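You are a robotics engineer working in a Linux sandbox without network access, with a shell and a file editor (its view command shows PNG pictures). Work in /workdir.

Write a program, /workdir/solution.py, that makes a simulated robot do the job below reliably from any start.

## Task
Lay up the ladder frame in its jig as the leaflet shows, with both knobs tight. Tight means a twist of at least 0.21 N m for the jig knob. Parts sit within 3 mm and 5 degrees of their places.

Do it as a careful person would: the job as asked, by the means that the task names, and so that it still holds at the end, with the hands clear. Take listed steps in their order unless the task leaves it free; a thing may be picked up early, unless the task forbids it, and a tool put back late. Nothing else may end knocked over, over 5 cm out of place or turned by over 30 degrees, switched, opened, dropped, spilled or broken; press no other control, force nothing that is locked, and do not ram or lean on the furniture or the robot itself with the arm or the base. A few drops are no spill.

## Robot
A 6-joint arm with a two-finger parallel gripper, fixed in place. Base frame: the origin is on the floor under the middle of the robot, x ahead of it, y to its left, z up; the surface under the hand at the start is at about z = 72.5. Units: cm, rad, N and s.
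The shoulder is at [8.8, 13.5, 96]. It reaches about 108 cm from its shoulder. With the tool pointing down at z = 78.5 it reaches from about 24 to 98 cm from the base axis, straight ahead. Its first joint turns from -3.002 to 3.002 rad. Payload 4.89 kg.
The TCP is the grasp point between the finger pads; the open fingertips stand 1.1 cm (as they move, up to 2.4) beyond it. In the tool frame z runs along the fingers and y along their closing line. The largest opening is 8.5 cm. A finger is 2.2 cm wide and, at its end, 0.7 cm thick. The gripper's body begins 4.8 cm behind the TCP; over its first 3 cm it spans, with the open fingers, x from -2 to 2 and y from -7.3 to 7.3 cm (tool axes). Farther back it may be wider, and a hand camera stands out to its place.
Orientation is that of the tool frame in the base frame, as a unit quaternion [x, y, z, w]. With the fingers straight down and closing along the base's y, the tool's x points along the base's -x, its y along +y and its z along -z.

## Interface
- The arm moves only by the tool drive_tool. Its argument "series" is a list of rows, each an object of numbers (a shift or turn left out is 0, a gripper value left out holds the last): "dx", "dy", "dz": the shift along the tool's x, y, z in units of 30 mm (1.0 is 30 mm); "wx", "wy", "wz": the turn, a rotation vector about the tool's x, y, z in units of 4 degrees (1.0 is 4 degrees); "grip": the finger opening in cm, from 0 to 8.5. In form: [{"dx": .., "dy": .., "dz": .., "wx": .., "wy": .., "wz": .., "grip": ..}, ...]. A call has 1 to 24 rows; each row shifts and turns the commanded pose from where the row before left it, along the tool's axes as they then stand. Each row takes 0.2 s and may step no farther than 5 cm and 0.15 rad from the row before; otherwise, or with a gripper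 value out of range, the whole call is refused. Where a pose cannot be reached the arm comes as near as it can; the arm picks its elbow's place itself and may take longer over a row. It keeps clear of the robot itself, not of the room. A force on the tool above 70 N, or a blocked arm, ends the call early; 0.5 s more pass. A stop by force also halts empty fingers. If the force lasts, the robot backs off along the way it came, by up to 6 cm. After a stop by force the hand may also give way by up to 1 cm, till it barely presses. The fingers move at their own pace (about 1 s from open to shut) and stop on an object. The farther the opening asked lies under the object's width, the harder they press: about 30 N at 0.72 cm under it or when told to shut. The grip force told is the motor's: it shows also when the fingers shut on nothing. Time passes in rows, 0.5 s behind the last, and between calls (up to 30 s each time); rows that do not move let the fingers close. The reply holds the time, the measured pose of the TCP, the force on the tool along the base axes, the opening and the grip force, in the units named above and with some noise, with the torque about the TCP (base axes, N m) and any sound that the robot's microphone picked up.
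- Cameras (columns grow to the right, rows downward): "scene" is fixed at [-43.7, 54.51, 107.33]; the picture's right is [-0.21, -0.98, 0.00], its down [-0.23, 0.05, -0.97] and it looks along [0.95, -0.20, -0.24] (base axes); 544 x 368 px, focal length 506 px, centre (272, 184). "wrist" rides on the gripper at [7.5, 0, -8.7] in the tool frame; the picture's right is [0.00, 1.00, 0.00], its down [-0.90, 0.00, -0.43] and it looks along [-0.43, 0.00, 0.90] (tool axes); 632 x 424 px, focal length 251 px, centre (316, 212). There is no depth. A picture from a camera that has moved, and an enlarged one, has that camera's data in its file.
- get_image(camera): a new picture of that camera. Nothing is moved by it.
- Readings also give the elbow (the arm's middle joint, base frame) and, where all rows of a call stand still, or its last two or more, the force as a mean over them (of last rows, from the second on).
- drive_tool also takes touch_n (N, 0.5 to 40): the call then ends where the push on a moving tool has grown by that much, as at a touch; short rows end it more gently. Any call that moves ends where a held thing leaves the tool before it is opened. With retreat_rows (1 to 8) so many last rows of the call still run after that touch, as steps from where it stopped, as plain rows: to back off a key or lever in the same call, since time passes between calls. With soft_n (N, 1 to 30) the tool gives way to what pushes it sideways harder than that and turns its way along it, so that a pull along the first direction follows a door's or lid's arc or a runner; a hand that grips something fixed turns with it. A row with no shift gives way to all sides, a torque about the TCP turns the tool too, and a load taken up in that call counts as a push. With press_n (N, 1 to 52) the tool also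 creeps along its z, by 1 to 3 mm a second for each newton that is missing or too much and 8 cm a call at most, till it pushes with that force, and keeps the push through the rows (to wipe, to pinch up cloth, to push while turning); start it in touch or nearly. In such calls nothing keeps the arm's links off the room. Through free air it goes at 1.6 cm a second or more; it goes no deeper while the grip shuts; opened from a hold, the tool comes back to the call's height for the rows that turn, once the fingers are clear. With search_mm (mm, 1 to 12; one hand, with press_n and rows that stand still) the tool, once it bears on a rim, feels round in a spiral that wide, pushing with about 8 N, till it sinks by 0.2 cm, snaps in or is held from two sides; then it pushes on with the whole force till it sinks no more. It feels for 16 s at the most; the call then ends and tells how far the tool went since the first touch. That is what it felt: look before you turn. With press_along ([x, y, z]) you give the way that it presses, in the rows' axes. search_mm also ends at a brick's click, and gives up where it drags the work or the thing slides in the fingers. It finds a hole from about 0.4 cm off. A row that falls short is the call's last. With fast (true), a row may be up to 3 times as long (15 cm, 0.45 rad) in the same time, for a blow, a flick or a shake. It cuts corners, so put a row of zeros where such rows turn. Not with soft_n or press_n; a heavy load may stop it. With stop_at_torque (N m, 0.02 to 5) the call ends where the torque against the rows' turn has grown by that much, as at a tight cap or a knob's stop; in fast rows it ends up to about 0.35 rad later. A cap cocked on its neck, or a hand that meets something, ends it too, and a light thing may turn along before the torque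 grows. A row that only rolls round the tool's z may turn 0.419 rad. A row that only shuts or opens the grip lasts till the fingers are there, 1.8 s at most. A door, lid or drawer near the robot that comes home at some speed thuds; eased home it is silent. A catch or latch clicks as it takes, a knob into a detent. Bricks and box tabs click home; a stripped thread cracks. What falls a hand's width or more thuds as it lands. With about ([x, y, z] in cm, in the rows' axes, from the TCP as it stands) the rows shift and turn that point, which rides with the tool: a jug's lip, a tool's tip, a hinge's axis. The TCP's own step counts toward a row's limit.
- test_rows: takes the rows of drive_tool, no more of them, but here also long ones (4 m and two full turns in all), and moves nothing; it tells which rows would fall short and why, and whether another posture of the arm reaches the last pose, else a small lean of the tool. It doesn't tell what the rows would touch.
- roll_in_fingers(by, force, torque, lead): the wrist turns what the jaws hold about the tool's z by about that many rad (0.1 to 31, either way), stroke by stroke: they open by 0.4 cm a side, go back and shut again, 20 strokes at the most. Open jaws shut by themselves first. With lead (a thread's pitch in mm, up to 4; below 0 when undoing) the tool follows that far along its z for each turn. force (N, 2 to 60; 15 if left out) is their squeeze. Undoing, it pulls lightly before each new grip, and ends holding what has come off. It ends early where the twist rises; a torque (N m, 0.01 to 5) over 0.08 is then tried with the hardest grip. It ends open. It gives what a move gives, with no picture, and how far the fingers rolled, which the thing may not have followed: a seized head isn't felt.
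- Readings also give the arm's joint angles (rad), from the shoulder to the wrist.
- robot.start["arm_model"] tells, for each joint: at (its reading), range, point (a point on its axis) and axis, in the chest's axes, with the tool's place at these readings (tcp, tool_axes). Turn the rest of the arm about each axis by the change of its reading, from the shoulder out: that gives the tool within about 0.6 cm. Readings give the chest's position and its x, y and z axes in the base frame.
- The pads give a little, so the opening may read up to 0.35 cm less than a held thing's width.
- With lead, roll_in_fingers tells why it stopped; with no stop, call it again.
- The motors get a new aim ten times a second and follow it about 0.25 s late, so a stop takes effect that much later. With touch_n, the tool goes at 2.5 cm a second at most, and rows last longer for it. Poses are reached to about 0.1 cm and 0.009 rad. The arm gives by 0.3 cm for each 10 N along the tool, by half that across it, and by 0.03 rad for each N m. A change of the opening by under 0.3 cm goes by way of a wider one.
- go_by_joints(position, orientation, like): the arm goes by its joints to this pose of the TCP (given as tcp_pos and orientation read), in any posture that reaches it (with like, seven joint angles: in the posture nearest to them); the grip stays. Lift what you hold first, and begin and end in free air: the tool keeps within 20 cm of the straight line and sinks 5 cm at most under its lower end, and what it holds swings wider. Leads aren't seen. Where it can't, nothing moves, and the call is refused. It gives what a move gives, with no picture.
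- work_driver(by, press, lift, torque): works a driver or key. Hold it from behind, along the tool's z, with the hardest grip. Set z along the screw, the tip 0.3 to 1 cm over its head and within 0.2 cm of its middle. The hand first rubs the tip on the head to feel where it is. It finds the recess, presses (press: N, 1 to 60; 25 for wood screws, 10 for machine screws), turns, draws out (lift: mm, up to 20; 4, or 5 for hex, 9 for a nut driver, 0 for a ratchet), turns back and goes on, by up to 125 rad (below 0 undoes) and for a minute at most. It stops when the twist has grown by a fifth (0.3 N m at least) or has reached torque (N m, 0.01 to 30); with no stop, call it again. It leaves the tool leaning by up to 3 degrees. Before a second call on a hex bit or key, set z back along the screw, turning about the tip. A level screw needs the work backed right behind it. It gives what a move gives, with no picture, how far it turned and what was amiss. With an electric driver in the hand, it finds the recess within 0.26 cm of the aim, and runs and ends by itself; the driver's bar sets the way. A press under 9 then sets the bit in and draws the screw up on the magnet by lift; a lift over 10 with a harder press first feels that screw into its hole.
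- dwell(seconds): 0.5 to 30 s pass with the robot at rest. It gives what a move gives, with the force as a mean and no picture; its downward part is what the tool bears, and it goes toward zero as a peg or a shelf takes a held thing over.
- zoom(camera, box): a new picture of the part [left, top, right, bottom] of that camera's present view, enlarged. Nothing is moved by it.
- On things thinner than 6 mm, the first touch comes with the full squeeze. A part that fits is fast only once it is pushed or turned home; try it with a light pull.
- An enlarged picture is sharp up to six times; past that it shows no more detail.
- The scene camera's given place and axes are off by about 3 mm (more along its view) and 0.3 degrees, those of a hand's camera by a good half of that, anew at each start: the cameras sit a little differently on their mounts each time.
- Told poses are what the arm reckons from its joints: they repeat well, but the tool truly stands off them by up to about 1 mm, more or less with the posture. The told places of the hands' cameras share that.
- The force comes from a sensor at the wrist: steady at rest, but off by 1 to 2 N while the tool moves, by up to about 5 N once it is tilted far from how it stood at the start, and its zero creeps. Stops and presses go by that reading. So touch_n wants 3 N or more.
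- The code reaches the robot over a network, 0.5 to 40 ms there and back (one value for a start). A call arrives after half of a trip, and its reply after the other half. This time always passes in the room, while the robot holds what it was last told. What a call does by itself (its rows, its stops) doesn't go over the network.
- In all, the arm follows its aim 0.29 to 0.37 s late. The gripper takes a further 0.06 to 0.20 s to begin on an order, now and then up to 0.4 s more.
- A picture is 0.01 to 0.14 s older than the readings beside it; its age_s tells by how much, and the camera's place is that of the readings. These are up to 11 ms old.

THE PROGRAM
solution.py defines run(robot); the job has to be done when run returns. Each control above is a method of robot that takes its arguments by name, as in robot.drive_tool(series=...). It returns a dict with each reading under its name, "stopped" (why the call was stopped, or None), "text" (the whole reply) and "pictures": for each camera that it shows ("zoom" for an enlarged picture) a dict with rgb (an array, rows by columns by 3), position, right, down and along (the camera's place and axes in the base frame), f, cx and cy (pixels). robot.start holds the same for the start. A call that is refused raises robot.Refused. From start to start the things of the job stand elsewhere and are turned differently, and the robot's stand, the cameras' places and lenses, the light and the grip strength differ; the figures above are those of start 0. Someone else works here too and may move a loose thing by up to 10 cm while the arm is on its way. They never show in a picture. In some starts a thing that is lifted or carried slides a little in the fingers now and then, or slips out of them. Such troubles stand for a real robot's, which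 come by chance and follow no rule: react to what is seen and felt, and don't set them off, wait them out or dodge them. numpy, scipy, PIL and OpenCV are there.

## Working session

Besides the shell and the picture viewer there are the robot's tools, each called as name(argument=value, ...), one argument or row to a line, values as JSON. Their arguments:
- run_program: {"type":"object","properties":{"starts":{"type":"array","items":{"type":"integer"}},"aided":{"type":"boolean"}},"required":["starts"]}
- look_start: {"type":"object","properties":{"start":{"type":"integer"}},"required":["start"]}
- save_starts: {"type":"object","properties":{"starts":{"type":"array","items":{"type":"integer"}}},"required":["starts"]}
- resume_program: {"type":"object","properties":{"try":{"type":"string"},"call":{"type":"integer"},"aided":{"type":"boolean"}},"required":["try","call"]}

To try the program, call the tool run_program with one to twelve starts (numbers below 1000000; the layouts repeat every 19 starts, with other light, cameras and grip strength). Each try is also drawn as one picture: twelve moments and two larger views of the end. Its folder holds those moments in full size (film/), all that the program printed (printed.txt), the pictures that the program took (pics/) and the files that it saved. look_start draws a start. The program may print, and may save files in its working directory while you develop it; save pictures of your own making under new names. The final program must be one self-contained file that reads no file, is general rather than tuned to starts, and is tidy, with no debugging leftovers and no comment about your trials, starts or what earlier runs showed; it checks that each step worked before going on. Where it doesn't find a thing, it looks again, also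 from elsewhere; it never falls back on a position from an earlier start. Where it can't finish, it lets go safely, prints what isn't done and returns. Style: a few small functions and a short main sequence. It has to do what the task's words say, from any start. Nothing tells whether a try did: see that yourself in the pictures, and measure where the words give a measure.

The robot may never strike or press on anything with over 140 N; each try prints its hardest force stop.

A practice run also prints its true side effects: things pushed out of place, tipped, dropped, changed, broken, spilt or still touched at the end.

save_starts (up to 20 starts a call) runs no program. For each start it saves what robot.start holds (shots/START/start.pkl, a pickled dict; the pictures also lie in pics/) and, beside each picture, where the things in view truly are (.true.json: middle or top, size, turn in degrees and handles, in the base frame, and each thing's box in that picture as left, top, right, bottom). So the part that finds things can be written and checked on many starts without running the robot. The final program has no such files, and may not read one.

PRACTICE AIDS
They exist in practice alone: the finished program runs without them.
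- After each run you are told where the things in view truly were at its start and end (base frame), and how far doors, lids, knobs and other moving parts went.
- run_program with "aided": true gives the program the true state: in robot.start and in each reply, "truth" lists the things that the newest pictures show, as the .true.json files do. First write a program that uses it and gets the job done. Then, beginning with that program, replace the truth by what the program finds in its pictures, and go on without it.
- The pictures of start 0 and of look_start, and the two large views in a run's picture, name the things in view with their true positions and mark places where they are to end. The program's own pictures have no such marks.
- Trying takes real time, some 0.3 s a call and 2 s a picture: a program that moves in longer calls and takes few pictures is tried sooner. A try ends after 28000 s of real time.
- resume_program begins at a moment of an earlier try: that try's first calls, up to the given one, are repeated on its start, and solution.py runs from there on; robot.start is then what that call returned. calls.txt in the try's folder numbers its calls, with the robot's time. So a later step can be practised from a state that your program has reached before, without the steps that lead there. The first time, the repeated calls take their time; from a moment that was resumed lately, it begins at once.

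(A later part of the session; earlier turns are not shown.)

```bash
cd /workdir; cat src/h_job.py
```

```text
# ---------------------------------------------------------------- handling the parts

def close_views(cell, *things):
    """The whole picture, and an enlarged one of these things."""
    view = cell.arm.view()
    return [view] + cell.arm.enlarge(view, np.vstack([apply(thing.pose, thing.shape.cloud) for thing in things]))


def stand_off(part, T):
    """The pose, back from a grasp, from which the camera sees all of the part."""
    length = part.kind.size[0]
    back = T @ flat(0.15 * length * (length > 5), 0, -6.5 - 0.6 * length - part.kind.size[2] / 2)
    return back if reachable(back, 0.3) else raised(T, 12)


def confirm(cell, part, grasp):
    """Measure the part anew from before its grasp."""
    cell.travel(stand_off(part, part.pose @ grasp.tool))
    seen = fit(replace(part), close_views(cell, part), cell.others(part), (0.6, 0.6, 0.01, 0.001, 0.001, 0.15))
    log(cell, 'seen', part.kind.name, seen.score, twist_of(inv(part.pose) @ seen.pose), 'grasp', grasp.cost, grasp.width, twist_of(inv(cell.jig.pose) @ part.pose @ grasp.tool))  # DEV
    if seen.score < part.kind.trace:
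        cell.things.remove(part)
        raise Trouble('the %s is not where it was' % part.kind.name)
    spin = heading(inv(seen.pose) @ part.pose) * part.kind.round
    part.pose = seen.pose @ flat(yaw=spin)


def take(cell, part, grasp):
    """Grip the part."""
    arm, cell.spot = cell.arm, part.place.copy()
    arm.grip(max(grasp.opening, 4.5))
    confirm(cell, part, grasp)
    T = part.pose @ grasp.tool
    arm.grip(grasp.opening)
    arm.move(raised(T, 4.5), step=2.5)
    if not arm.feel(T, 7) and norm(arm.pose[:3, 3] - T[:3, 3]) > 0.3:
        log(cell, 'touch', twist_of(inv(T) @ arm.pose))  # DEV
        cell.things.remove(part)
        raise Trouble('the fingers met something by the %s' % part.kind.name)
    arm.grip(0)
    log(cell, 'grip', arm.gap, arm.reply['grasp_force'], twist_of(inv(T) @ arm.pose), arm.reply['force'], arm.reply['moment'])  # DEV
    if not -0.45 < arm.gap - grasp.width < 0.25:
        arm.grip(grasp.opening)
        cell.things.remove(part)
        raise Trouble('the fingers did not get the %s' % part.kind.name)
    cell.held, cell.grip = part, inv(grasp.tool)


def lift(cell, grasp):
    """Lift the gripped part free; false where it holds fast."""
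    arm, start = cell.arm, cell.arm.aim
    if grasp.slide[:2, 3].any():
        arm.feel(raised(grasp.slide @ arm.aim, 0.2), 15)
    free = arm.feel(raised(arm.aim, 1.2), 18, 0.5)
    if not free:
        log(cell, 'FAST', arm.pose[:3, 3] - start[:3, 3], arm.reply['force'])  # DEV
        arm.move(start, step=0.5)
    return free


def let_go(cell):
    arm, cell.held = cell.arm, None
    if arm.reply['grasp_force'] > 5:
        arm.grip(arm.gap + 0.95)
    arm.move(arm.aim @ flat(z=-4), step=1)


def measure_grip(cell, views):
    """Find how the held part sits in the fingers; it may have slid."""
    arm, part, others = cell.arm, cell.held, cell.others()
    part.pose = arm.pose @ cell.grip
    best = fit(replace(part), views, others, (0.06, 0.06, 0.01, 0.01, 0.01, 0.01), views[0].camera)
    first = best.score  # DEV
    if best.score < 0.7 or norm(best.place - part.place) > 0.15:
        best.score += 0.02
        for tilt, shift in product(np.arange(-3, 4) * 0.3, (0, 0.8)):
            guess = replace(part, pose=arm.pose @ pose((0, 0, 1 + shift), (0, tilt, 0)) @ flat(z=-1) @ cell.grip)
            fit(guess, views, others, (0.4, 0.06, 0.3, 0.02, 0.15, 0.02), arm.pose)
            best = max(best, guess, key=lambda thing: thing.score)
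    log(cell, 'in hand', first, best.score, twist_of(inv(arm.pose) @ best.pose @ inv(cell.grip)), arm.gap, arm.reply['force'], arm.reply['moment'])  # DEV
    if best.score < 0.75 * part.kind.proof or arm.gap < 0.2:
        raise Trouble('the %s is not seen in the fingers' % part.kind.name)
    part.pose, cell.grip = best.pose, inv(arm.pose) @ best.pose


def sight(cell, goal):
    """Measure the held part and its seat in the same pictures; gives the pose of the tool that seats it."""
    part = cell.held
    part.pose = cell.arm.pose @ cell.grip
    views = close_views(cell, part, Thing(part.shape, goal))
    measure_grip(cell, views)
    hosts = [thing for thing in cell.seated if part.kind in (BUSH, LUG) and thing.kind in (RAIL, END_TUBE)]
    host = min(hosts, key=Thing(part.shape, goal).gap_to, default=cell.jig)
    seen = fit(replace(host), views, cell.others(host) + [part], (0.2, 0.2, 0.05, 0.002, 0.002, 0.004),
               reaches=(0.3, 0.15, 0.08, 0.05))
    log(cell, 'host', seen.score, (seen.pose @ inv(host.pose) @ goal)[:3, 3] - goal[:3, 3])  # DEV
    goal = seen.pose @ inv(host.pose) @ goal
    T = goal @ flat(yaw=heading(inv(goal) @ part.pose) * part.kind.round) @ inv(cell.grip)
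    if wobbles(part.kind, inv(cell.grip)) or Obstacles(cell.others()).room(cell.arm.hand().shape, T) < -0.1:
        raise Trouble('the %s has slid too far in the fingers' % part.kind.name)
    return T


def entry(kind):
    """How high over its goal the part may first touch something."""
    return {RAIL: 3.7, END_TUBE: 2.6, CROSS_TUBE: 2.6, CLAMP: 2.7, KNOB: 1.5 - THREAD}.get(kind, kind.stem)


def insert(cell, goal):
    """Lower the held part to the goal, feeling for the way in if it lands on a rim."""
    arm, kind = cell.arm, cell.held.kind
    cell.travel(raised(goal @ inv(cell.grip), entry(kind) + 1.4))
    T = sight(cell, goal)
    for shift in 0, 0.1, -0.1, 0:
        arm.move(raised(T, entry(kind) + 0.6), step=0.5)
        T = sight(cell, goal @ flat(x=shift * (not kind.round)))
        arm.move(raised(T, entry(kind) + 0.35), step=0.5)
        arm.feel(raised(T, -0.3), 6, 0.3)
        log(cell, 'down', arm.pose[:3, 3] - T[:3, 3], arm.reply['force'], arm.reply['moment'])  # DEV
        if arm.pose[2, 3] - T[2, 3] > 0.3:
            arm.press(12, 3)
            log(cell, 'searched', arm.pose[:3, 3] - T[:3, 3], arm.reply['force'], said(cell))  # DEV
        if arm.pose[2, 3] - T[2, 3] < 0.42:
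            return
        arm.move(raised(arm.aim, max(0, T[2, 3] + entry(kind) + 0.6 - arm.aim[2, 3])), step=0.5)
    raise Trouble('the %s does not go in' % kind.name)


def tighten(arm):
    """Run the knob down its thread till it takes the full twist."""
    for _ in range(6):
        stopped = arm.note(arm.robot.roll_in_fingers(by=31, force=15, torque=TWIST, lead=1.25))['stopped']
        log(arm, 'rolled', arm.pose[:3, 3], arm.gap, arm.reply['moment'], said(arm))  # DEV
        if stopped and 'torque' in stopped:
            return
        if stopped:
            break
    raise Trouble('the knob did not come tight')


def set_down(cell, grasp):
    """Put the held part on a free place of the bench."""
    arm, part = cell.arm, cell.held
    goal = parking(part, grasp, cell.jig, cell.things)
    T = goal @ grasp.tool
    cell.travel(raised(T, 2))
    arm.feel(raised(T, -0.2), 5, 0.25)
    log(cell, 'parked', twist_of(inv(cell.jig.pose) @ goal), arm.pose[:3, 3] - T[:3, 3], arm.reply['force'])  # DEV
    part.pose, cell.spot = part.kind.righted(goal), goal[:3, 3]
    let_go(cell)


def misfit(part, seat):
    """How far the part is from its seat, as a share of what is allowed."""
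    offset = min((inv(seat) @ part.pose @ like for like in part.kind.likes), key=lambda T: -np.trace(T))
    turn = np.arccos(min(1, offset[2, 2])) if part.kind.round else norm(twist_of(offset)[3:])
    return max(norm(offset[:3, 3]) / 0.3, turn / np.radians(5))


def check_seat(cell, part, seat, views):
    """See whether the part sits where it belongs; in doubt, look from more sides."""
    for turn in (1.3, -1.3, None):
        fit(part, views, cell.others(), (0.3, 0.3, 0.3, 0.03, 0.03, 0.05))
        log(cell, 'PLACED', part.kind.name, part.score, misfit(part, seat), twist_of(inv(seat) @ part.pose))  # DEV
        if part.score > part.kind.trace and misfit(part, seat) < (0.75 if turn else 0.95):
            part.pose = seat
            return cell.seated.append(part)
        if turn:
            views += cell.look_closely(part, turn)
    cell.things.remove(part)
    raise Trouble('the %s does not sit right' % part.kind.name)


def transfer(cell, part, grasp, seat):
    """Bring the part to its seat. A knob that already holds on its stud is only tightened."""
    goal = placing(part.kind, grasp, seat, Obstacles(cell.others(part)))[1]
    take(cell, part, grasp)
    if lift(cell, grasp):
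        insert(cell, goal)
    elif part.kind is not KNOB or norm((part.place - seat[:3, 3])[:2]) > 0.4:
        let_go(cell)
        raise Trouble('the %s holds fast' % part.kind.name)
    part.pose, cell.held, cell.spot = seat, None, seat[:3, 3]
    if part.kind is RAIL:
        cell.arm.feel(pose(0.2 * unit(seat[:3, 3] - cell.jig.place)) @ cell.arm.aim, 5, 0.1)     # out against the pins
        log(cell, 'pushed', cell.arm.reply['force'], cell.arm.reply['stopped'])  # DEV
    if part.kind is KNOB:
        tighten(cell.arm)
    let_go(cell)
    cell.arm.grip(4.5)
    cell.travel(stand_off(part, cell.arm.aim @ flat(z=4)))
    check_seat(cell, part, seat, close_views(cell, part))


def push(cell, bar, start, end):
    """Slide the bar along the bench with shut fingers, and look where it got to."""
    arm = cell.arm
    arm.grip(0)
    cell.travel(raised(start, 5))
    if arm.feel(start, 7):
        arm.feel(end, 20)
    log(cell, 'PUSHED', arm.pose[:3, 3] - start[:3, 3], arm.pose[:3, 3] - end[:3, 3], arm.reply['force'])  # DEV
    cell.spot = bar.place + arm.pose[:3, 3] - start[:3, 3]
    arm.move(raised(arm.aim, 5), step=1)
    cell.things.remove(bar)
    cell.search()


def make_way(cell, parts):
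    """Move one of these parts, or one that blocks it, to a free place."""
    blockers = (other for part in parts for other in sorted(cell.loose(), key=part.gap_to)
                if other is not part and part.gap_to(other) < 3 and plan_lift(part, cell.others(other)))
    for part in chain(parts, blockers):
        grasp = plan_lift(part, cell.things)
        if grasp:
            take(cell, part, grasp)
            if lift(cell, grasp):
                return set_down(cell, grasp)
            let_go(cell)
    for bar in parts:
        ends = not bar.kind.stem and plan_push(bar, cell.things)
        if ends:
            return push(cell, bar, *ends)
    cell.things = cell.others(*parts)
    raise Trouble('no part for the next seat can be taken')


def lies_on_jig(part, jig):
    points = apply(inv(jig.pose) @ part.pose, part.kind.body.cloud)
    return np.any((abs(points[:, 0]) < 18.2) & (abs(points[:, 1]) < 11.7) & (points[:, 2] > -0.3))


def advance(cell, kind, seat):
    """One step toward filling the seat. What lies astray on the jig goes first."""
    parts = [part for part in cell.loose() if lies_on_jig(part, cell.jig)] or cell.loose(kind)
    parts.sort(key=lambda part: norm(part.place - seat[:3, 3]))
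    plans = []
    for part in parts:
        grasp = part.kind is kind and plan_transfer(part, seat, cell.things)
        plans += [(part, grasp)] if grasp else []
        if grasp and grasp.cost < 0.5:
            break
    if plans:
        transfer(cell, *min(plans, key=lambda plan: plan[1].cost), seat)
    else:
        make_way(cell, parts)


def empty_hand(cell):
    """After a failed step: go up, and put aside what is still held."""
    arm, part = cell.arm, cell.held
    if part is not None and (arm.gap < 0.2 or 'left the tool' in (arm.reply['stopped'] or '')):
        cell.things.remove(part)
        cell.held, cell.spot = None, arm.pose[:3, 3]
    if cell.held is not None:
        arm.feel(raised(arm.aim, 1.2), 18)
        set_down(cell, Grasp(inv(cell.grip), arm.gap))
    elif arm.pose[2, 3] < BENCH + 12:
        let_go(cell)


def recover(cell):
    """After a failed step: find what has moved, and look again at the clamps that no knob holds yet."""
    empty_hand(cell)
    cell.search()
    for clamp in [part for part in cell.seated if part.kind is CLAMP]:
        if all(norm(part.place - clamp.place) > 3 for part in cell.seated if part.kind is KNOB):
            views = cell.look_closely(clamp, 0)
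            cell.seated.remove(clamp)
            check_seat(cell, clamp, clamp.pose, views)


def seat_next_part(cell):
    """Fill one more seat, starting anew whenever a step fails."""
    count, failed = len(cell.seated), False
    save(cell)  # DEV
    for _ in range(16):
        kind, seat = cell.empty_seats()[0]
        try:
            if failed:
                recover(cell)
            failed = False
            advance(cell, kind, cell.jig.pose @ seat)
        except (Trouble, cell.arm.robot.Refused) as trouble:
            log(cell, 'TROUBLE', trouble, cell.arm.gap, cell.arm.pose[:3, 3], said(cell))  # DEV
            print('Trying again: %s.' % trouble)
            failed = True
        if len(cell.seated) > count:
            return
    raise Trouble('a %s could not be seated' % kind.name)


def withdraw(cell):
    """Leave with an empty hand, clear of the work."""
    try:
        if cell.held is not None:
            empty_hand(cell)
        cell.arm.move(raised(cell.arm.aim, max(0, BENCH + 22 - cell.arm.aim[2, 3])), step=2)
    except (Trouble, cell.arm.robot.Refused) as trouble:
        print('The hand could not get clear: %s.' % trouble)


def run(robot):
    cell = Cell(robot)
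    try:
        if not restore(cell):  # DEV
          cell.explore()
        log(cell, 'missing', [k.name for k in cell.missing()], twist_of(cell.jig.pose), twist_of(cell.arm.lens))  # DEV
        while cell.empty_seats():
            seat_next_part(cell)
    except (Trouble, robot.Refused) as trouble:
        print('Stopped: %s.' % trouble)
    withdraw(cell)
    left = ', '.join(kind.name for kind, _ in cell.empty_seats())
    print('Not done: %s.' % left if left else 'The frame is laid up and clamped.')
    print('sim time', cell.arm.reply['time_s'])  # DEV
```

```bash
cd /workdir; cut -c1-230 runs/023_start123/log.txt | head -150
```

```text
  46 match bush 0.64 [ 13.02 -14.31  -2.56   0.68   1.27  -0.82]
  84   close 0.81 [ 13.03 -14.31  -2.5    0.67   1.27  -0.81] [-0.98  0.    0.18]
  84 missing [] [54.86 40.65 76.03  0.   -0.   -0.79] [-0.01  0.03  0.42  0.    0.   -0.  ]
  91 seen pin 0.77 [ 0.04  0.05  0.   -0.    0.   -0.  ] grasp 0.05 2.0 [ 15.12 -21.43   2.48   1.24  -2.89   0.  ]
  97 grip 2.0 29.7 [-0.01  0.07  0.02  0.   -0.    0.  ] [0.6, -0.1, 0.4] [0.02, 0.06, 0.0]
 103 in hand 0.75 0.75 [-0.02 -0.02 -0.    0.01  0.    0.  ] 2.0 [0.4, 0.1, -1.3] [-0.01, 0.03, 0.0]
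 103 host 0.88 [0.03 0.02 0.02]
 104 in hand 0.75 0.75 [-0.    0.01 -0.    0.    0.    0.  ] 2.0 [0.3, 0.2, -1.1] [-0.01, 0.04, 0.01]
 104 host 0.87 [0.04 0.03 0.02]
 108 down [-0.03  0.   -0.01] [0.3, 0.2, 0.2] [-0.03, 0.03, 0.0]
 114 PLACED pin 0.87 0.28 [-0.03 -0.03  0.07 -0.    0.    0.  ]
 119 seen pin 0.79 [0.04 0.04 0.   0.   0.   0.01] grasp 0.11 2.0 [20.33 -9.41  2.48  0.48 -3.1   0.  ]
 126 grip 2.0 29.6 [-0.03 -0.06  0.04 -0.   -0.01 -0.01] [0.4, -0.2, 0.1] [0.0, 0.07, 0.02]
 133 in hand 0.69 0.71 [-0.01 -0.04  0.01 -0.01  0.01 -0.  ] 2.0 [0.3, -0.3, -1.2] [0.05, 0.03, -0.01]
 133 host 0.9 [0.02 0.02 0.02]
 134 in hand 0.72 0.72 [-0.01  0.01  0.    0.    0.   -0.  ] 2.0 [0.4, -0.5, -1.3] [0.08, 0.05, 0.02]
 134 host 0.87 [0.02 0.02 0.02]
 138 down [ 0.    0.02 -0.08] [1.8, 2.0, 2.0] [0.16, 0.05, 0.01]
 143 PLACED pin 0.74 0.17 [-0.   -0.02  0.05 -0.   -0.    0.  ]
 147 seen pin 0.8 [ 0.01  0.04  0.   -0.    0.   -0.01] grasp 0.04 2.0 [ 20.54 -20.92   2.48   1.2   -2.9    0.  ]
 154 grip 1.95 30.3 [ 0.02  0.03 -0.06 -0.    0.   -0.  ] [0.5, 0.0, 0.6] [0.03, 0.07, 0.01]
 158 in hand 0.71 0.71 [ 0.01 -0.05 -0.    0.   -0.   -0.  ] 1.95 [0.4, -0.1, -0.9] [0.01, 0.05, 0.0]
 158 host 0.87 [ 0.04 -0.01  0.03]
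 160 in hand 0.72 0.72 [-0.02  0.03 -0.01  0.    0.    0.  ] 1.95 [0.5, -0.3, -0.7] [0.05, 0.08, 0.01]
 160 host 0.86 [0.06 0.02 0.03]
 163 down [-0.   -0.01  0.03] [0.5, 0.0, 0.7] [-0.01, 0.05, 0.03]
 168 PLACED pin 0.81 0.29 [ 0.01  0.05  0.07 -0.    0.    0.  ]
 172 seen pin 0.78 [ 0.01  0.05  0.   -0.    0.   -0.01] grasp 0.05 2.0 [ 37.15 -19.52   2.48   0.81  -3.03   0.  ]
 178 grip 2.0 30.3 [-0.02 -0.    0.05 -0.   -0.01  0.  ] [0.5, -0.2, 0.2] [0.04, 0.06, 0.01]
 186 in hand 0.69 0.71 [ 0.1  -0.05  0.05 -0.    0.    0.  ] 1.95 [0.3, -0.3, -1.0] [0.04, 0.03, 0.01]
 186 host 0.92 [ 0.01 -0.01  0.03]
 188 in hand 0.69 0.71 [0.01 0.06 0.01 0.   0.   0.  ] 1.95 [0.5, -0.4, -0.9] [0.05, 0.08, 0.01]
 188 host 0.91 [0.01 0.02 0.02]
 192 down [-0.04  0.03  0.05] [0.6, -0.1, -0.1] [0.01, 0.05, 0.02]
 197 PLACED pin 0.67 0.21 [-0.    0.02  0.06 -0.    0.   -0.  ]
 201 seen rail 0.94 [-0.   -0.02 -0.   -0.    0.   -0.  ] grasp 0.37 2.5 [-10.53  17.53   0.26   0.01  -3.14  -0.  ]
 210 grip 2.53 30.1 [ 0.   -0.02  0.05 -0.   -0.    0.  ] [0.9, -0.3, -0.1] [0.11, 0.08, 0.09]
 215 in hand 0.92 0.92 [-0.01  0.03  0.    0.    0.   -0.  ] 2.48 [0.7, -0.1, -4.3] [0.02, 0.09, 0.02]
 215 host 0.89 [ 0.03 -0.02  0.03]
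 216 in hand 0.93 0.93 [-0.02 -0.04  0.   -0.    0.    0.  ] 2.48 [0.5, -0.2, -4.7] [0.03, 0.07, 0.01]
 216 host 0.9 [ 0.   -0.04  0.03]
 221 down [ 0.01  0.   -0.1 ] [0.2, -0.6, 0.5] [0.2, 0.31, 0.02]
 222 pushed [-0.1, 0.1, -0.4] stopped in row 2: the force on the tool changed by as much as was asked; the commanded pose now lies on the row's line, as far along as the tool got
 229 PLACED rail 0.93 0.5 [ 0.    0.08  0.13 -0.    0.01  0.  ]
 234 seen rail 0.93 [-0.01 -0.02  0.   -0.   -0.   -0.  ] grasp 0.3 2.5 [-32.18   3.77   0.26   2.15  -2.29   0.  ]
 242 grip 2.48 29.8 [ 0.11 -0.02  0.02  0.   -0.   -0.  ] [0.4, 0.2, 0.8] [-0.21, 0.36, 0.11]
 249 in hand 0.92 0.92 [-0.01  0.04 -0.    0.    0.   -0.  ] 2.48 [0.3, -0.4, -4.5] [0.05, 0.05, 0.0]
 249 host 0.85 [0.06 0.01 0.03]
 250 in hand 0.93 0.93 [-0.   -0.02  0.   -0.    0.   -0.  ] 2.48 [0.9, -0.1, -4.7] [0.03, 0.14, 0.02]
 250 host 0.86 [0.05 0.01 0.03]
 255 down [-0.06  0.09  0.51] [-0.6, 0.0, -0.2] [0.2, 0.35, 0.14]
 258 searched [-0.15  0.01 -0.07] [0.9, 0.2, -1.9]  | stopped in row 3: it sank and bears again, or is held from two sides; the commanded pose is now the measured one
 259 pushed [1.4, 0.5, -4.1] stopped in row 2: the force on the tool changed by as much as was asked; the commanded pose now lies on the row's line, as far along as the tool got
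 266 PLACED rail 0.93 1.43 [ 0.05 -0.08  0.42  0.    0.04  0.  ]
 272 PLACED rail 0.88 1.63 [ 0.02 -0.1   0.48 -0.01  0.04  0.  ]
 277 PLACED rail 0.89 1.7 [ 0.04 -0.12  0.49 -0.01  0.04  0.  ]
 277 TROUBLE the rail does not sit right 4.48 [ 46.25  38.27 105.59] 
 286 match rail 0.88 [ 0.04 -7.33  0.   -0.   -0.    0.  ]
 306 seen rail 0.93 [ 0.03 -0.02 -0.   -0.    0.    0.  ] grasp 0.35 2.5 [ 0.04 -7.33  3.86  0.   -3.14  0.  ]
 314 grip 2.48 29.8 [ 0.01  0.   -0.05 -0.    0.    0.  ] [2.8, 1.5, -0.2] [0.08, 0.12, 0.02]
 317 in hand 0.92 0.92 [ 0.02  0.05  0.01  0.   -0.   -0.  ] 2.48 [0.9, -0.3, -4.6] [0.04, 0.13, 0.0]
 317 host 0.85 [0.07 0.   0.03]
 318 in hand 0.94 0.94 [ 0.01 -0.02  0.01 -0.    0.   -0.  ] 2.48 [0.6, -0.5, -4.7] [0.07, 0.1, 0.01]
 318 host 0.86 [0.07 0.   0.04]
 323 down [ 0.01 -0.05 -0.01] [0.5, 0.1, -3.3] [-0.01, 0.05, 0.0]
 324 pushed [1.9, 1.9, -3.7] None
 331 PLACED rail 0.93 1.47 [ 0.04 -0.09  0.43  0.    0.04  0.  ]
 336 PLACED rail 0.88 1.66 [ 0.02 -0.12  0.48 -0.01  0.04  0.  ]
 342 PLACED rail 0.89 1.71 [ 0.03 -0.12  0.5  -0.01  0.04  0.  ]
 342 TROUBLE the rail does not sit right 4.48 [ 46.24  38.15 105.61] 
 350 match rail 0.86 [ 0.06 -7.34  0.02 -0.    0.    0.  ]
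 365 seen rail 0.93 [ 0.01  0.01 -0.   -0.    0.    0.  ] grasp 0.35 2.5 [ 0.07 -7.33  3.88  0.   -3.14  0.  ]
 373 grip 2.53 29.8 [ 0.07  0.01 -0.07  0.   -0.    0.  ] [2.4, 1.0, -0.1] [0.03, 0.14, 0.09]
 376 in hand 0.93 0.93 [ 0.04 -0.02  0.02 -0.   -0.   -0.  ] 2.48 [0.6, -0.3, -4.8] [0.04, 0.1, 0.02]
 376 host 0.86 [ 0.03 -0.02  0.02]
 378 in hand 0.95 0.95 [ 0.02 -0.    0.01 -0.    0.    0.  ] 2.48 [0.8, -0.1, -4.3] [0.01, 0.13, 0.01]
 378 host 0.87 [ 0.04 -0.02  0.04]
 384 down [-0.1   0.09  0.02] [0.8, -0.3, -2.7] [0.05, 0.1, 0.03]
 384 pushed [1.9, 1.6, -4.3] None
 392 PLACED rail 0.92 1.49 [ 0.06 -0.09  0.44  0.    0.04  0.  ]
 398 PLACED rail 0.88 1.63 [ 0.03 -0.12  0.47 -0.01  0.04  0.  ]
 403 PLACED rail 0.89 1.51 [ 0.04 -0.13  0.43 -0.01  0.04  0.  ]
 403 TROUBLE the rail does not sit right 4.48 [ 46.22  38.16 105.56] 
 414 match rail 0.88 [ 0.03 -7.35  0.02 -0.    0.    0.  ]
 430 seen rail 0.94 [ 0.03 -0.01 -0.   -0.    0.    0.  ] grasp 0.35 2.5 [ 0.03 -7.34  3.88  0.   -3.14  0.  ]
 438 grip 2.48 29.6 [ 0.03  0.06 -0.02 -0.   -0.01  0.  ] [0.2, -1.1, 0.0] [-0.07, 0.1, -0.04]
 441 in hand 0.92 0.92 [ 0.01 -0.    0.01 -0.    0.   -0.  ] 2.48 [0.7, -0.1, -4.5] [0.01, 0.12, 0.01]
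 441 host 0.85 [0.05 0.   0.03]
 442 in hand 0.92 0.92 [ 0.01  0.02  0.01  0.    0.   -0.  ] 2.48 [0.9, -0.4, -4.3] [0.05, 0.15, 0.0]
 442 host 0.86 [0.04 0.   0.03]
 447 down [-0.04 -0.    0.61] [-0.5, 1.4, -3.7] [-0.03, 0.14, 0.0]
 449 searched [-0.06 -0.02 -0.01] [1.0, -0.5, -2.3]  | stopped in row 3: it sank and bears again, or is held from two sides; the commanded pose is now the measured one
 450 pushed [2.9, 2.1, -4.1] None
 458 PLACED rail 0.93 1.43 [ 0.01 -0.09  0.42  0.    0.04  0.  ]
 463 PLACED rail 0.88 1.7 [-0.02 -0.1   0.5  -0.    0.04  0.  ]
 468 PLACED rail 0.89 1.71 [-0.02 -0.11  0.5  -0.    0.04  0.  ]
 468 TROUBLE the rail does not sit right 4.48 [ 46.15  38.21 105.62] 
 476 match rail 0.89 [ 0.03 -7.34  0.   -0.    0.    0.  ]
 492 seen rail 0.93 [-0.03  0.   -0.    0.    0.    0.  ] grasp 0.35 2.5 [ 0.03 -7.34  3.86  0.   -3.14  0.  ]
 500 grip 2.48 30.0 [-0.05 -0.01 -0.04 -0.    0.    0.  ] [2.4, 1.4, 0.2] [0.02, 0.12, 0.02]
 502 FAST [0.06 0.14 0.9 ] [0.3, -0.3, -4.9]
 506 TROUBLE the rail holds fast 3.47 [49.69 35.38 84.13]  | stops so far: 1, the hardest at 70 N
 521 seen rail 0.93 [ 0.08  0.04 -0.   -0.    0.   -0.  ] grasp 0.35 2.5 [-0.   -7.33  3.86  0.   -3.14  0.  ]
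 530 grip 2.48 30.0 [-0.07  0.02 -0.05  0.   -0.   -0.  ] [1.5, 0.1, 0.1] [0.02, 0.19, 0.0]
 533 in hand 0.92 0.92 [ 0.01 -0.03  0.01 -0.    0.    0.  ] 2.48 [0.6, 0.3, -4.3] [-0.05, 0.08, 0.01]
 533 host 0.85 [ 0.02 -0.02  0.03]
 535 in hand 0.93 0.93 [ 0.02  0.03  0.01  0.    0.   -0.  ] 2.48 [0.7, 0.1, -4.4] [-0.04, 0.1, 0.01]
 535 host 0.86 [0.04 0.01 0.04]
 540 down [-0.01  0.03 -0.01] [0.7, 0.4, -3.2] [-0.11, 0.02, 0.02]
 540 pushed [1.6, 1.7, -2.9] None
 548 PLACED rail 0.93 1.38 [-0.04 -0.08  0.4   0.    0.04  0.  ]
 553 PLACED rail 0.88 1.63 [-0.07 -0.11  0.47 -0.01  0.04  0.  ]
 559 PLACED rail 0.89 1.71 [-0.05 -0.14  0.49 -0.01  0.04  0.  ]
 559 TROUBLE the rail does not sit right 4.48 [ 46.24  38.31 105.55]  | stops so far: 1, the hardest at 70 N
 568 match rail 0.88 [-0.04 -7.36  0.    0.    0.   -0.  ]
 582 seen rail 0.94 [-0.    0.01 -0.   -0.    0.   -0.  ] grasp 0.35 2.5 [-0.04 -7.36  3.86 -0.   -3.14 -0.  ]
 590 grip 2.48 29.8 [ 0.03  0.05 -0.07 -0.    0.    0.  ] [0.3, -0.1, 0.6] [0.07, 0.19, 0.01]
 593 in hand 0.93 0.93 [ 0.03  0.    0.01  0.   -0.   -0.  ] 2.48 [0.6, 0.0, -4.1] [-0.01, 0.1, 0.02]
 593 host 0.85 [ 0.05 -0.    0.04]
 594 in hand 0.94 0.94 [ 0.02 -0.01  0.01 -0.   -0.    0.  ] 2.48 [0.6, 0.6, -4.0] [-0.1, 0.1, 0.01]
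 594 host 0.86 [ 0.04 -0.01  0.04]
 599 down [-0.12  0.09  0.54] [-0.2, 1.7, -3.0] [-0.17, 0.03, 0.02]
 617 searched [-0.2  -0.17 -0.05] [13.2, 8.8, 1.0]  | stops so far: 1, the hardest at 70 N
 618 pushed [2.2, 1.1, -3.0] stopped in row 2: the force on the tool changed by as much as was asked; the commanded pose now lies on the row's line, as far along as the tool got
 624 PLACED rail 0.93 1.4 [ 0.04 -0.03  0.42 -0.    0.04  0.  ]
 630 PLACED rail 0.89 1.78 [ 0.   -0.02  0.53 -0.    0.04  0.01]
 635 PLACED rail 0.9 1.86 [ 0.02 -0.03  0.56 -0.    0.05  0.01]
 635 TROUBLE the rail does not sit right 4.48 [ 46.39  38.27 105.66]  | stops so far: 1, the hardest at 70 N
 643 match rail 0.87 [ 0.06 -7.23  0.02 -0.    0.    0.  ]
 655 seen rail 0.94 [ 0.02  0.   -0.   -0.    0.   -0.  ] grasp 0.35 2.5 [ 0.06 -7.22  3.88  0.   -3.14  0.  ]
 663 grip 2.48 29.4 [ 0.08 -0.01 -0.01  0.   -0.    0.01] [-0.1, -0.1, 0.1] [-0.06, 0.1, 0.08]
 666 in hand 0.94 0.94 [ 0.01  0.01  0.01  0.    0.   -0.  ] 2.48 [0.4, 0.4, -4.2] [-0.07, 0.06, 0.0]
 666 host 0.86 [ 0.05 -0.01  0.04]
 667 in hand 0.93 0.93 [ 0.02 -0.    0.01 -0.   -0.   -0.  ] 2.48 [0.2, 0.4, -4.1] [-0.08, 0.04, -0.01]
 667 host 0.85 [0.05 0.   0.04]
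 671 down [-0.08  0.07  0.9 ] [0.4, 0.6, -3.1] [-0.03, 0.09, -0.02]
 674 searched [-0.1   0.07  0.34] [0.1, -0.1, -2.5]  | stops so far: 1, the hardest at 70 N | stopped in row 3: it sank and bears again, or is held from two sides; the commanded pose is now the measured one
 675 pushed [1.4, 2.2, -3.3] None
 682 PLACED rail 0.93 1.58 [ 0.01 -0.11  0.46  0.    0.04  0.  ]
 687 PLACED rail 0.88 1.69 [-0.03 -0.14  0.49 -0.01  0.04  0.  ]
 692 PLACED rail 0.9 1.71 [-0.02 -0.13  0.49 -0.    0.04  0.  ]
 692 TROUBLE the rail does not sit right 4.48 [ 46.26  38.14 105.62]  | stops so far: 1, the hardest at 70 N
 703 match rail 0.88 [-0.02 -7.37  0.   -0.   -0.    0.  ]
 718 seen rail 0.94 [ 0.05  0.   -0.    0.    0.    0.  ] grasp 0.35 2.5 [-0.02 -7.37  3.86  0.   -3.14  0.  ]
 726 grip 2.48 29.2 [-0.05 -0.01 -0.06 -0.   -0.01  0.  ] [1.8, 0.6, 0.6] [-0.03, 0.12, -0.01]
 729 in hand 0.92 0.92 [ 0.02 -0.01  0.01 -0.    0.   -0.  ] 2.48 [0.6, 0.2, -4.0] [-0.05, 0.1, -0.01]
 729 host 0.85 [ 0.02 -0.02  0.02]
 730 in hand 0.92 0.92 [ 0.01  0.03  0.01  0.    0.   -0.  ] 2.48 [1.0, 0.1, -3.8] [-0.03, 0.15, -0.01]
 730 host 0.86 [0.04 0.   0.03]
 735 down [ 0.    0.03 -0.01] [0.8, 0.4, -2.3] [-0.06, 0.13, 0.01]
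```

```bash
cd /workdir; cat src/a_geometry.py src/b_models.py
```

```text
"""Lay up the ladder frame in its jig. Lengths are in cm, angles in rad."""
from collections import Counter
from copy import copy
from dataclasses import dataclass, replace
from functools import cached_property, lru_cache
from itertools import chain, cycle, islice, product

import cv2
import numpy as np
from numpy.linalg import inv, norm
from scipy import fft
from scipy.spatial import ConvexHull
from scipy.spatial.transform import Rotation

BENCH = 72.45
PLATE = 3.6                  # the jig's plate over the bench
FRONT, BACK = -24, 35        # the bench's edges, in the jig's frame
THREAD = 0.7                 # how high over its seat a knob meets the thread
TWIST = 0.32                 # N m, for the knobs
ACROSS = np.pi / 2
UP = np.array([0.0, 0.0, 1.0])
SIGNS = list(product((-1, 1), repeat=2))


class Trouble(Exception):
    """A step did not work."""


# ---------------------------------------------------------------- geometry

def pose(position=(0, 0, 0), turn=(0, 0, 0)):
    T = np.eye(4)
    T[:3, :3] = Rotation.from_rotvec(turn).as_matrix()
    T[:3, 3] = position
    return T


def flat(x=0, y=0, z=0, yaw=0):
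    return pose((x, y, z), (0, 0, yaw))


def twist_of(T):
    return np.r_[T[:3, 3], Rotation.from_matrix(T[:3, :3]).as_rotvec()]


def apply(T, points):
    return np.asarray(points, float) @ T[:3, :3].T + T[:3, 3]


def unit(v):
    return v / np.maximum(norm(v, axis=-1, keepdims=True), 1e-9)


def wrap(angle):
    return (angle + np.pi) % (2 * np.pi) - np.pi


def box(xs, ys, zs):
    return np.array(list(product(xs, ys, zs)), float)


def ring(radius, z, x=0, y=0):
    a = np.arange(32) * np.pi / 16
    return np.c_[x + radius * np.cos(a), y + radius * np.sin(a), np.full(32, z)]


def drum(radius, low, high, x=0, y=0):
    return np.r_[ring(radius, low, x, y), ring(radius, high, x, y)]


def oblong(x, y, z):
    return np.array([(-x, -y, z), (x, -y, z), (x, y, z), (-x, y, z)], float)


class Shape:
    """Convex solids, given by their corners, and the outlines of holes on their faces."""

    def __init__(self, solids, holes=(), spacing=0.3, shiny=False):
        self.solids, self.planes, self.bores, edges = solids, [], [], []
        for corners in solids:
            hull = ConvexHull(corners)
            faces = hull.equations
            self.planes.append(np.unique(faces.round(6), axis=0))
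            for i, k in product(range(len(faces)), range(3)):
                j = hull.neighbors[i, k]
                if j > i and faces[i, :3] @ faces[j, :3] < 0.9999:
                    edges.append((*corners[np.delete(hull.simplices[i], k)], faces[i, :3], faces[j, :3]))
        for outline in holes:
            normal = unit(np.cross(outline[1] - outline[0], outline[2] - outline[1]))
            edges += [(a, b, normal, normal) for a, b in zip(outline, np.roll(outline, 1, axis=0))]
            self.bores.append((outline.mean(axis=0), normal, norm(outline[0] - outline.mean(axis=0))))
        samples = []
        for a, b, left, right in edges:
            count = max(1, round(norm(b - a) / spacing))
            samples += [(a + (b - a) * (k + 0.5) / count, (b - a) / count, left, right) for k in range(count)]
        self.points, self.along, self.left, self.right = np.array(samples).transpose(1, 0, 2)
        bend = np.sum(self.left * self.right, axis=1)
        self.sharp = (bend < 0.9) | (bend > 0.99999)
        self.streaks = shiny & (np.arange(len(samples)) % 4 == 0)
        self.corners = np.vstack(solids)
        self.middles = np.array([(s.min(axis=0) + s.max(axis=0)) / 2 for s in solids])
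        self.cloud = self.points[self.sharp | (np.arange(len(samples)) % 5 == 0)]
        self.radii = np.array([norm(np.ptp(s, axis=0)) / 2 for s in solids])

    def distance(self, points, within=3.0):
        """How far each point lies outside; never more than it truly does."""
        result = np.full(len(points), within)
        near = norm(points[:, None] - self.middles, axis=2) < self.radii + within
        for k in np.flatnonzero(near.any(axis=0)):
            planes, some = self.planes[k], near[:, k]
            result[some] = np.minimum(result[some], (points[some] @ planes[:, :3].T + planes[:, 3]).max(axis=1))
        return result

    def clearance(self, points):
        """The least distance of the points; those in a hole count as touching."""
        distances = self.distance(points)
        sunk = np.flatnonzero(distances < 0)
        for middle, axis, radius in self.bores * bool(len(sunk)):
            distances[sunk[norm(np.cross(points[sunk] - middle, axis), axis=1) < radius + 0.25]] = 0
        return distances.min()

    def hides(self, points, eye, swell=-0.02):
        """Which points the solids hide from the eye."""
        result = np.zeros(len(points), bool)
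        rays, offsets = unit(points - eye), self.middles - eye
        near = np.sum(offsets ** 2, axis=1) - (rays @ offsets.T) ** 2 < (self.radii + abs(swell)) ** 2
        for k in np.flatnonzero(near.any(axis=0)):
            planes, some = self.planes[k], near[:, k]
            height = points[some] @ planes[:, :3].T + planes[:, 3] - swell
            slope = (eye - points[some]) @ planes[:, :3].T
            cross = -height / np.where(abs(slope) < 1e-9, 1e-9, slope)
            entry = np.where(slope <= -1e-9, cross, 0).max(axis=1, initial=0)
            leave = np.where(slope > -1e-9, cross, 1).min(axis=1, initial=1)
            result[some] |= (entry < leave) & (leave < 1)
        return result

    def seen_from(self, eye, streaks=False):
        """The indices of the edge points that show from there. Shiny round faces may show streaks."""
        left = np.sum((eye - self.points) * self.left, axis=1) > 0
        right = np.sum((eye - self.points) * self.right, axis=1) > 0
        index = np.flatnonzero((left != right) | (left & (self.sharp | streaks & self.streaks)))
        return index[~self.hides(self.points[index], eye)]


@dataclass(eq=False)
class Thing:
    shape: Shape
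    pose: np.ndarray
    kind: object = None
    score: float = 0.0

    @property
    def place(self):
        return self.pose[:3, 3]

    @property
    def rank(self):
        """Its score, less a little if it has tumbled: then it shows less that could belie it."""
        return self.score * (1 if self.pose[2, 2] > 0.7 else 0.95)

    def gap_to(self, other):
        """About how far the two are apart; below zero they overlap."""
        return min(b.shape.clearance(apply(inv(b.pose) @ a.pose, np.r_[a.shape.cloud, a.shape.middles]))
                   for a, b in ((self, other), (other, self)))

    def hides(self, points, eye, swell=-0.02):
        back = inv(self.pose)
        return self.shape.hides(apply(back, points), apply(back, eye), swell)


# ---------------------------------------------------------------- the things of the job

@dataclass(eq=False)
class Kind:
    """A sort of thing. Its z is up as it sits in the jig, and its body stands on z = 0."""
    name: str
    shape: Shape
    tint: tuple              # its colour against the bench's: logarithms of red/green, blue/green and green
    seats: tuple = ()        # where it belongs, in the jig's frame
    holds: tuple = ()        # where it can be gripped: the axis that the fingers close along, and a box's spans
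    tumbles: tuple = ()      # the turns that take it from upright to its other ways of resting

    @property
    def round(self):
        return self in (PIN, BUSH, KNOB)

    @property
    def proof(self):
        """The score from which a match counts."""
        return 0.54 if self in (PIN, BUSH) else 0.6 if self in (LUG, KNOB) else 0.75

    @property
    def trace(self):
        """The score that will do for a part that is known to be there; small shiny ones may show faintly."""
        return self.proof * (0.75 if self.stem else 1)

    @cached_property
    def body(self):
        """Its main solid, without what is sunk in a hole."""
        return Shape(self.shape.solids[:1])

    @property
    def size(self):
        return np.ptp(self.shape.solids[0], axis=0)

    @property
    def stem(self):
        """How far it reaches below its body."""
        return -self.shape.corners[:, 2].min()

    @cached_property
    def spins(self):
        """The turns about its z that leave it as it is."""
        return [flat(yaw=yaw) for yaw in np.arange(0, 2 * np.pi, np.pi / 12 if self.round else np.pi)]

    @cached_property
    def likes(self):
        """All turns that leave it as it is: a bar is the same upside down."""
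        flips = [np.eye(4)] + [pose((0, 0, self.size[2]), (np.pi, 0, 0))] * (not self.stem)
        return [spin @ flip for spin in self.spins for flip in flips]

    def righted(self, T):
        """Of the poses that are as good as T, the most upright."""
        return max((T @ like for like in self.likes), key=lambda lie: round(lie[2, 2], 3))


def bar(name, length, height, holes, tint, seats):
    """A tube or a flat bar. Its holes go right through, and count threefold: they alone tell which side is up."""
    spans = (-length / 2, length / 2), (-1.25, 1.25), (0, height)
    holes = holes + [apply(pose((0, 0, height), (np.pi, 0, 0)), hole) for hole in holes]
    return Kind(name, Shape([box(*spans)], 3 * holes), tint, seats, [(1, spans), (2, spans)], [(ACROSS, 0, 0)] * bool(holes))


def turned(name, radius, height, chamfer, stem_radius, stem, bore, tint, seats, lean):
    """A round part with a thinner stem below; lean is its angle when it lies."""
    body = np.r_[drum(radius, 0, height - chamfer), ring(radius - chamfer, height)]
    foot = np.r_[drum(stem_radius, 0.12 - stem, 0), ring(stem_radius - 0.12, -stem)]
    bores = [ring(bore, height), ring(bore, -stem)[::-1]] if bore else []
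    holds = [(1, ((0, 0), (-radius, radius), (0, height - chamfer))),
             (1, ((0, 0), (-stem_radius, stem_radius), (0.2 - stem, -0.2))),
             (2, ((-0.35, 0.35), (-0.35, 0.35), (-stem, height)))]
    return Kind(name, Shape([body, foot], bores, shiny=name != 'knob'), tint, seats, holds, [(0, lean, 0), (0, np.pi, 0)])


def stop(face, thickness, middle, half_width, height):
    """A blue block with its chamfered face at x = face."""
    chamfer = face + np.sign(thickness) * 0.2
    ys = (middle - half_width, middle + half_width)
    return np.r_[box((face, face + thickness), ys, (0, height - 0.3)), box((chamfer, face + thickness), ys, [height])]


def jig_shape():
    quarter = [stop(16.06, 0.6, 7.25, 0.9, 1.4), stop(16.06, 0.5, 4.2, 0.6, 1.2), stop(13.44, -0.5, 4.2, 0.6, 1.2),
               stop(1.31, 0.5, 4.2, 0.6, 1.2), stop(5.94, -0.6, 11.2, 0.9, 1.4)[:, [1, 0, 2]]]
    solids = [box((-18.5, 18.5), (-12, 12), (-1.6, 0))]
    solids += [block * (u, v, 1) for block in quarter for u, v in SIGNS]
    solids += [drum(0.4, 0, 5.15, 7.4 * u) for u in (-1, 1)]
    solids += [box((15.5 * u, 18.5 * u), (-12, 12), (-PLATE, -1.6)) for u in (-1, 1)]
    return Shape(solids, [ring(0.635, 0, 11.2 * u, 9.55 * v) for u, v in SIGNS], spacing=0.4)


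def lug_shape():
    outline = [(2.1, 0), (2.1, 2.0), (1.51, 3.39), (0.73, 3.9)]
    plate = np.array([(s * x, t * 0.3, z) for x, z in outline for s, t in SIGNS])
    eyes = [apply(pose((0, 0.3 * s, 2.2), (-s * np.pi / 2, 0, 0)), ring(0.8, 0)) for s in (-1, 1)]
    return Shape([plate, box((-1.2, 1.2), (-0.3, 0.3), (-2.4, 0))], eyes, spacing=0.2)


PIN = turned('pin', 1.0, 3.6, 0.2, 0.595, 1.8, 0, (0.2, 0.08, 0.3), [flat(11.2 * u, 9.55 * v) for u, v in SIGNS], ACROSS)
RAIL = bar('rail', 32, 2.5, [ring(0.71, 2.5, 14.25 * s) for s in (-1, 1)], (0.22, 0.06, -0.3),
           [flat(0, 7.25 * v) for v in (1, -1)])
END_TUBE = bar('end tube', 11.88, 2.5, [oblong(1.26, 0.36, 2.5)], (0.22, 0.06, -0.3),
               [flat(14.75 * u, 0, 0, ACROSS) for u in (-1, 1)])
CROSS_TUBE = bar('cross tube', 11.88, 2.5, [], (0.17, 0.12, 0.4), [flat(0, 0, 0, ACROSS)])
BUSH = turned('bush', 1.04, 1.3, 0, 0.64, 2.4, 0.4, (0.42, -0.55, 0),
              [flat(14.25 * u, 7.25 * v, 2.5) for u, v in SIGNS], 1.39)
LUG = Kind('lug', lug_shape(), (0.4, -0.75, 0.2), [flat(14.75 * u, 0, 2.5, ACROSS) for u in (-1, 1)],
           [(1, ((-1.2, 1.2), (-0.3, 0.3), (0.2, 3.6))), (0, ((-2.1, 2.1), (-0.3, 0.3), (0, 2))),
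            (0, ((-1.2, 1.2), (-0.3, 0.3), (-2.4, -0.3)))], [(ACROSS, 0, 0), (0, ACROSS, 0)])
CLAMP = bar('clamp', 17.6, 1.2, [ring(0.45, 1.2)], (0.73, 0.03, -0.3), [flat(7.4 * u, 0, 2.5, ACROSS) for u in (-1, 1)])
KNOB = turned('knob', 1.585, 1.4, 0, 0.8, 0.4, 0.43, (0.16, 0.08, -1.0), [flat(7.4 * u, 0, 4.1) for u in (-1, 1)], ACROSS)
PARTS = PIN, RAIL, END_TUBE, CROSS_TUBE, BUSH, LUG, CLAMP, KNOB
JIG = Kind('jig', jig_shape(), (0.15, 0.17, 0.35))
RACK = Kind('rack', Shape([box((-14, 14), (-4.8, 4.8), (0, 3))],
                          [ring(0.63, 3, x, y) for x, y in product((-11, -6.5, -2, 2.5), (-2.5, 2.5))], 0.5),
            (0.37, -0.12, 0))
RACK_SLOTS = [flat(x, 0, 3, ACROSS) for x in (7, 11.5)]
RACK.shape.bores += [(slot[:3, 3], UP, 1.3) for slot in RACK_SLOTS]
LEAFLET = Kind('leaflet', Shape([np.array([(x, y, z) for x in (-21, 21)
                                           for y, z in ((0, 0), (0, 0.45), (14.3, 26.5), (17, 0))])], spacing=0.5),
               (0.2, 0.1, 0.3))


def fingertip(gap):
    """How far the fingers reach beyond the TCP."""
    return np.sqrt(5.75 ** 2 - (gap / 2 - 0.57) ** 2) - 3.3


@lru_cache(maxsize=None)
def gripper(gap):
    """The hand in the tool frame."""
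    tip, y = fingertip(gap), gap / 2
    finger = [box((-1.1, 1.1), (y, y + 0.75), (tip - 3.75, tip)),
              box((-1.1, 1.1), (y + 0.6, y + 1.46), (tip - 3.3, tip - 0.55)),
              np.r_[box((-1.1, 1.1), (y + 0.3, y + 1.5), [tip - 3.3]), box((-2, 2), (y - 0.1, y + 3.1), [tip - 4.7]),
                    box((-2, 2), (0.8, 6.4), [-9.5])]]
    body = [box((-1.5, 1.5), (-2, 2), (-7, -4.8)), drum(3.9, -16, -7), box((-5.5, 10), (-2.2, 2.2), (-13, -9.2)), drum(5.0, -34, -16)]
    return Shape([solid * (1, s, 1) for solid in finger for s in (-1, 1)] + body, spacing=0.5)
```

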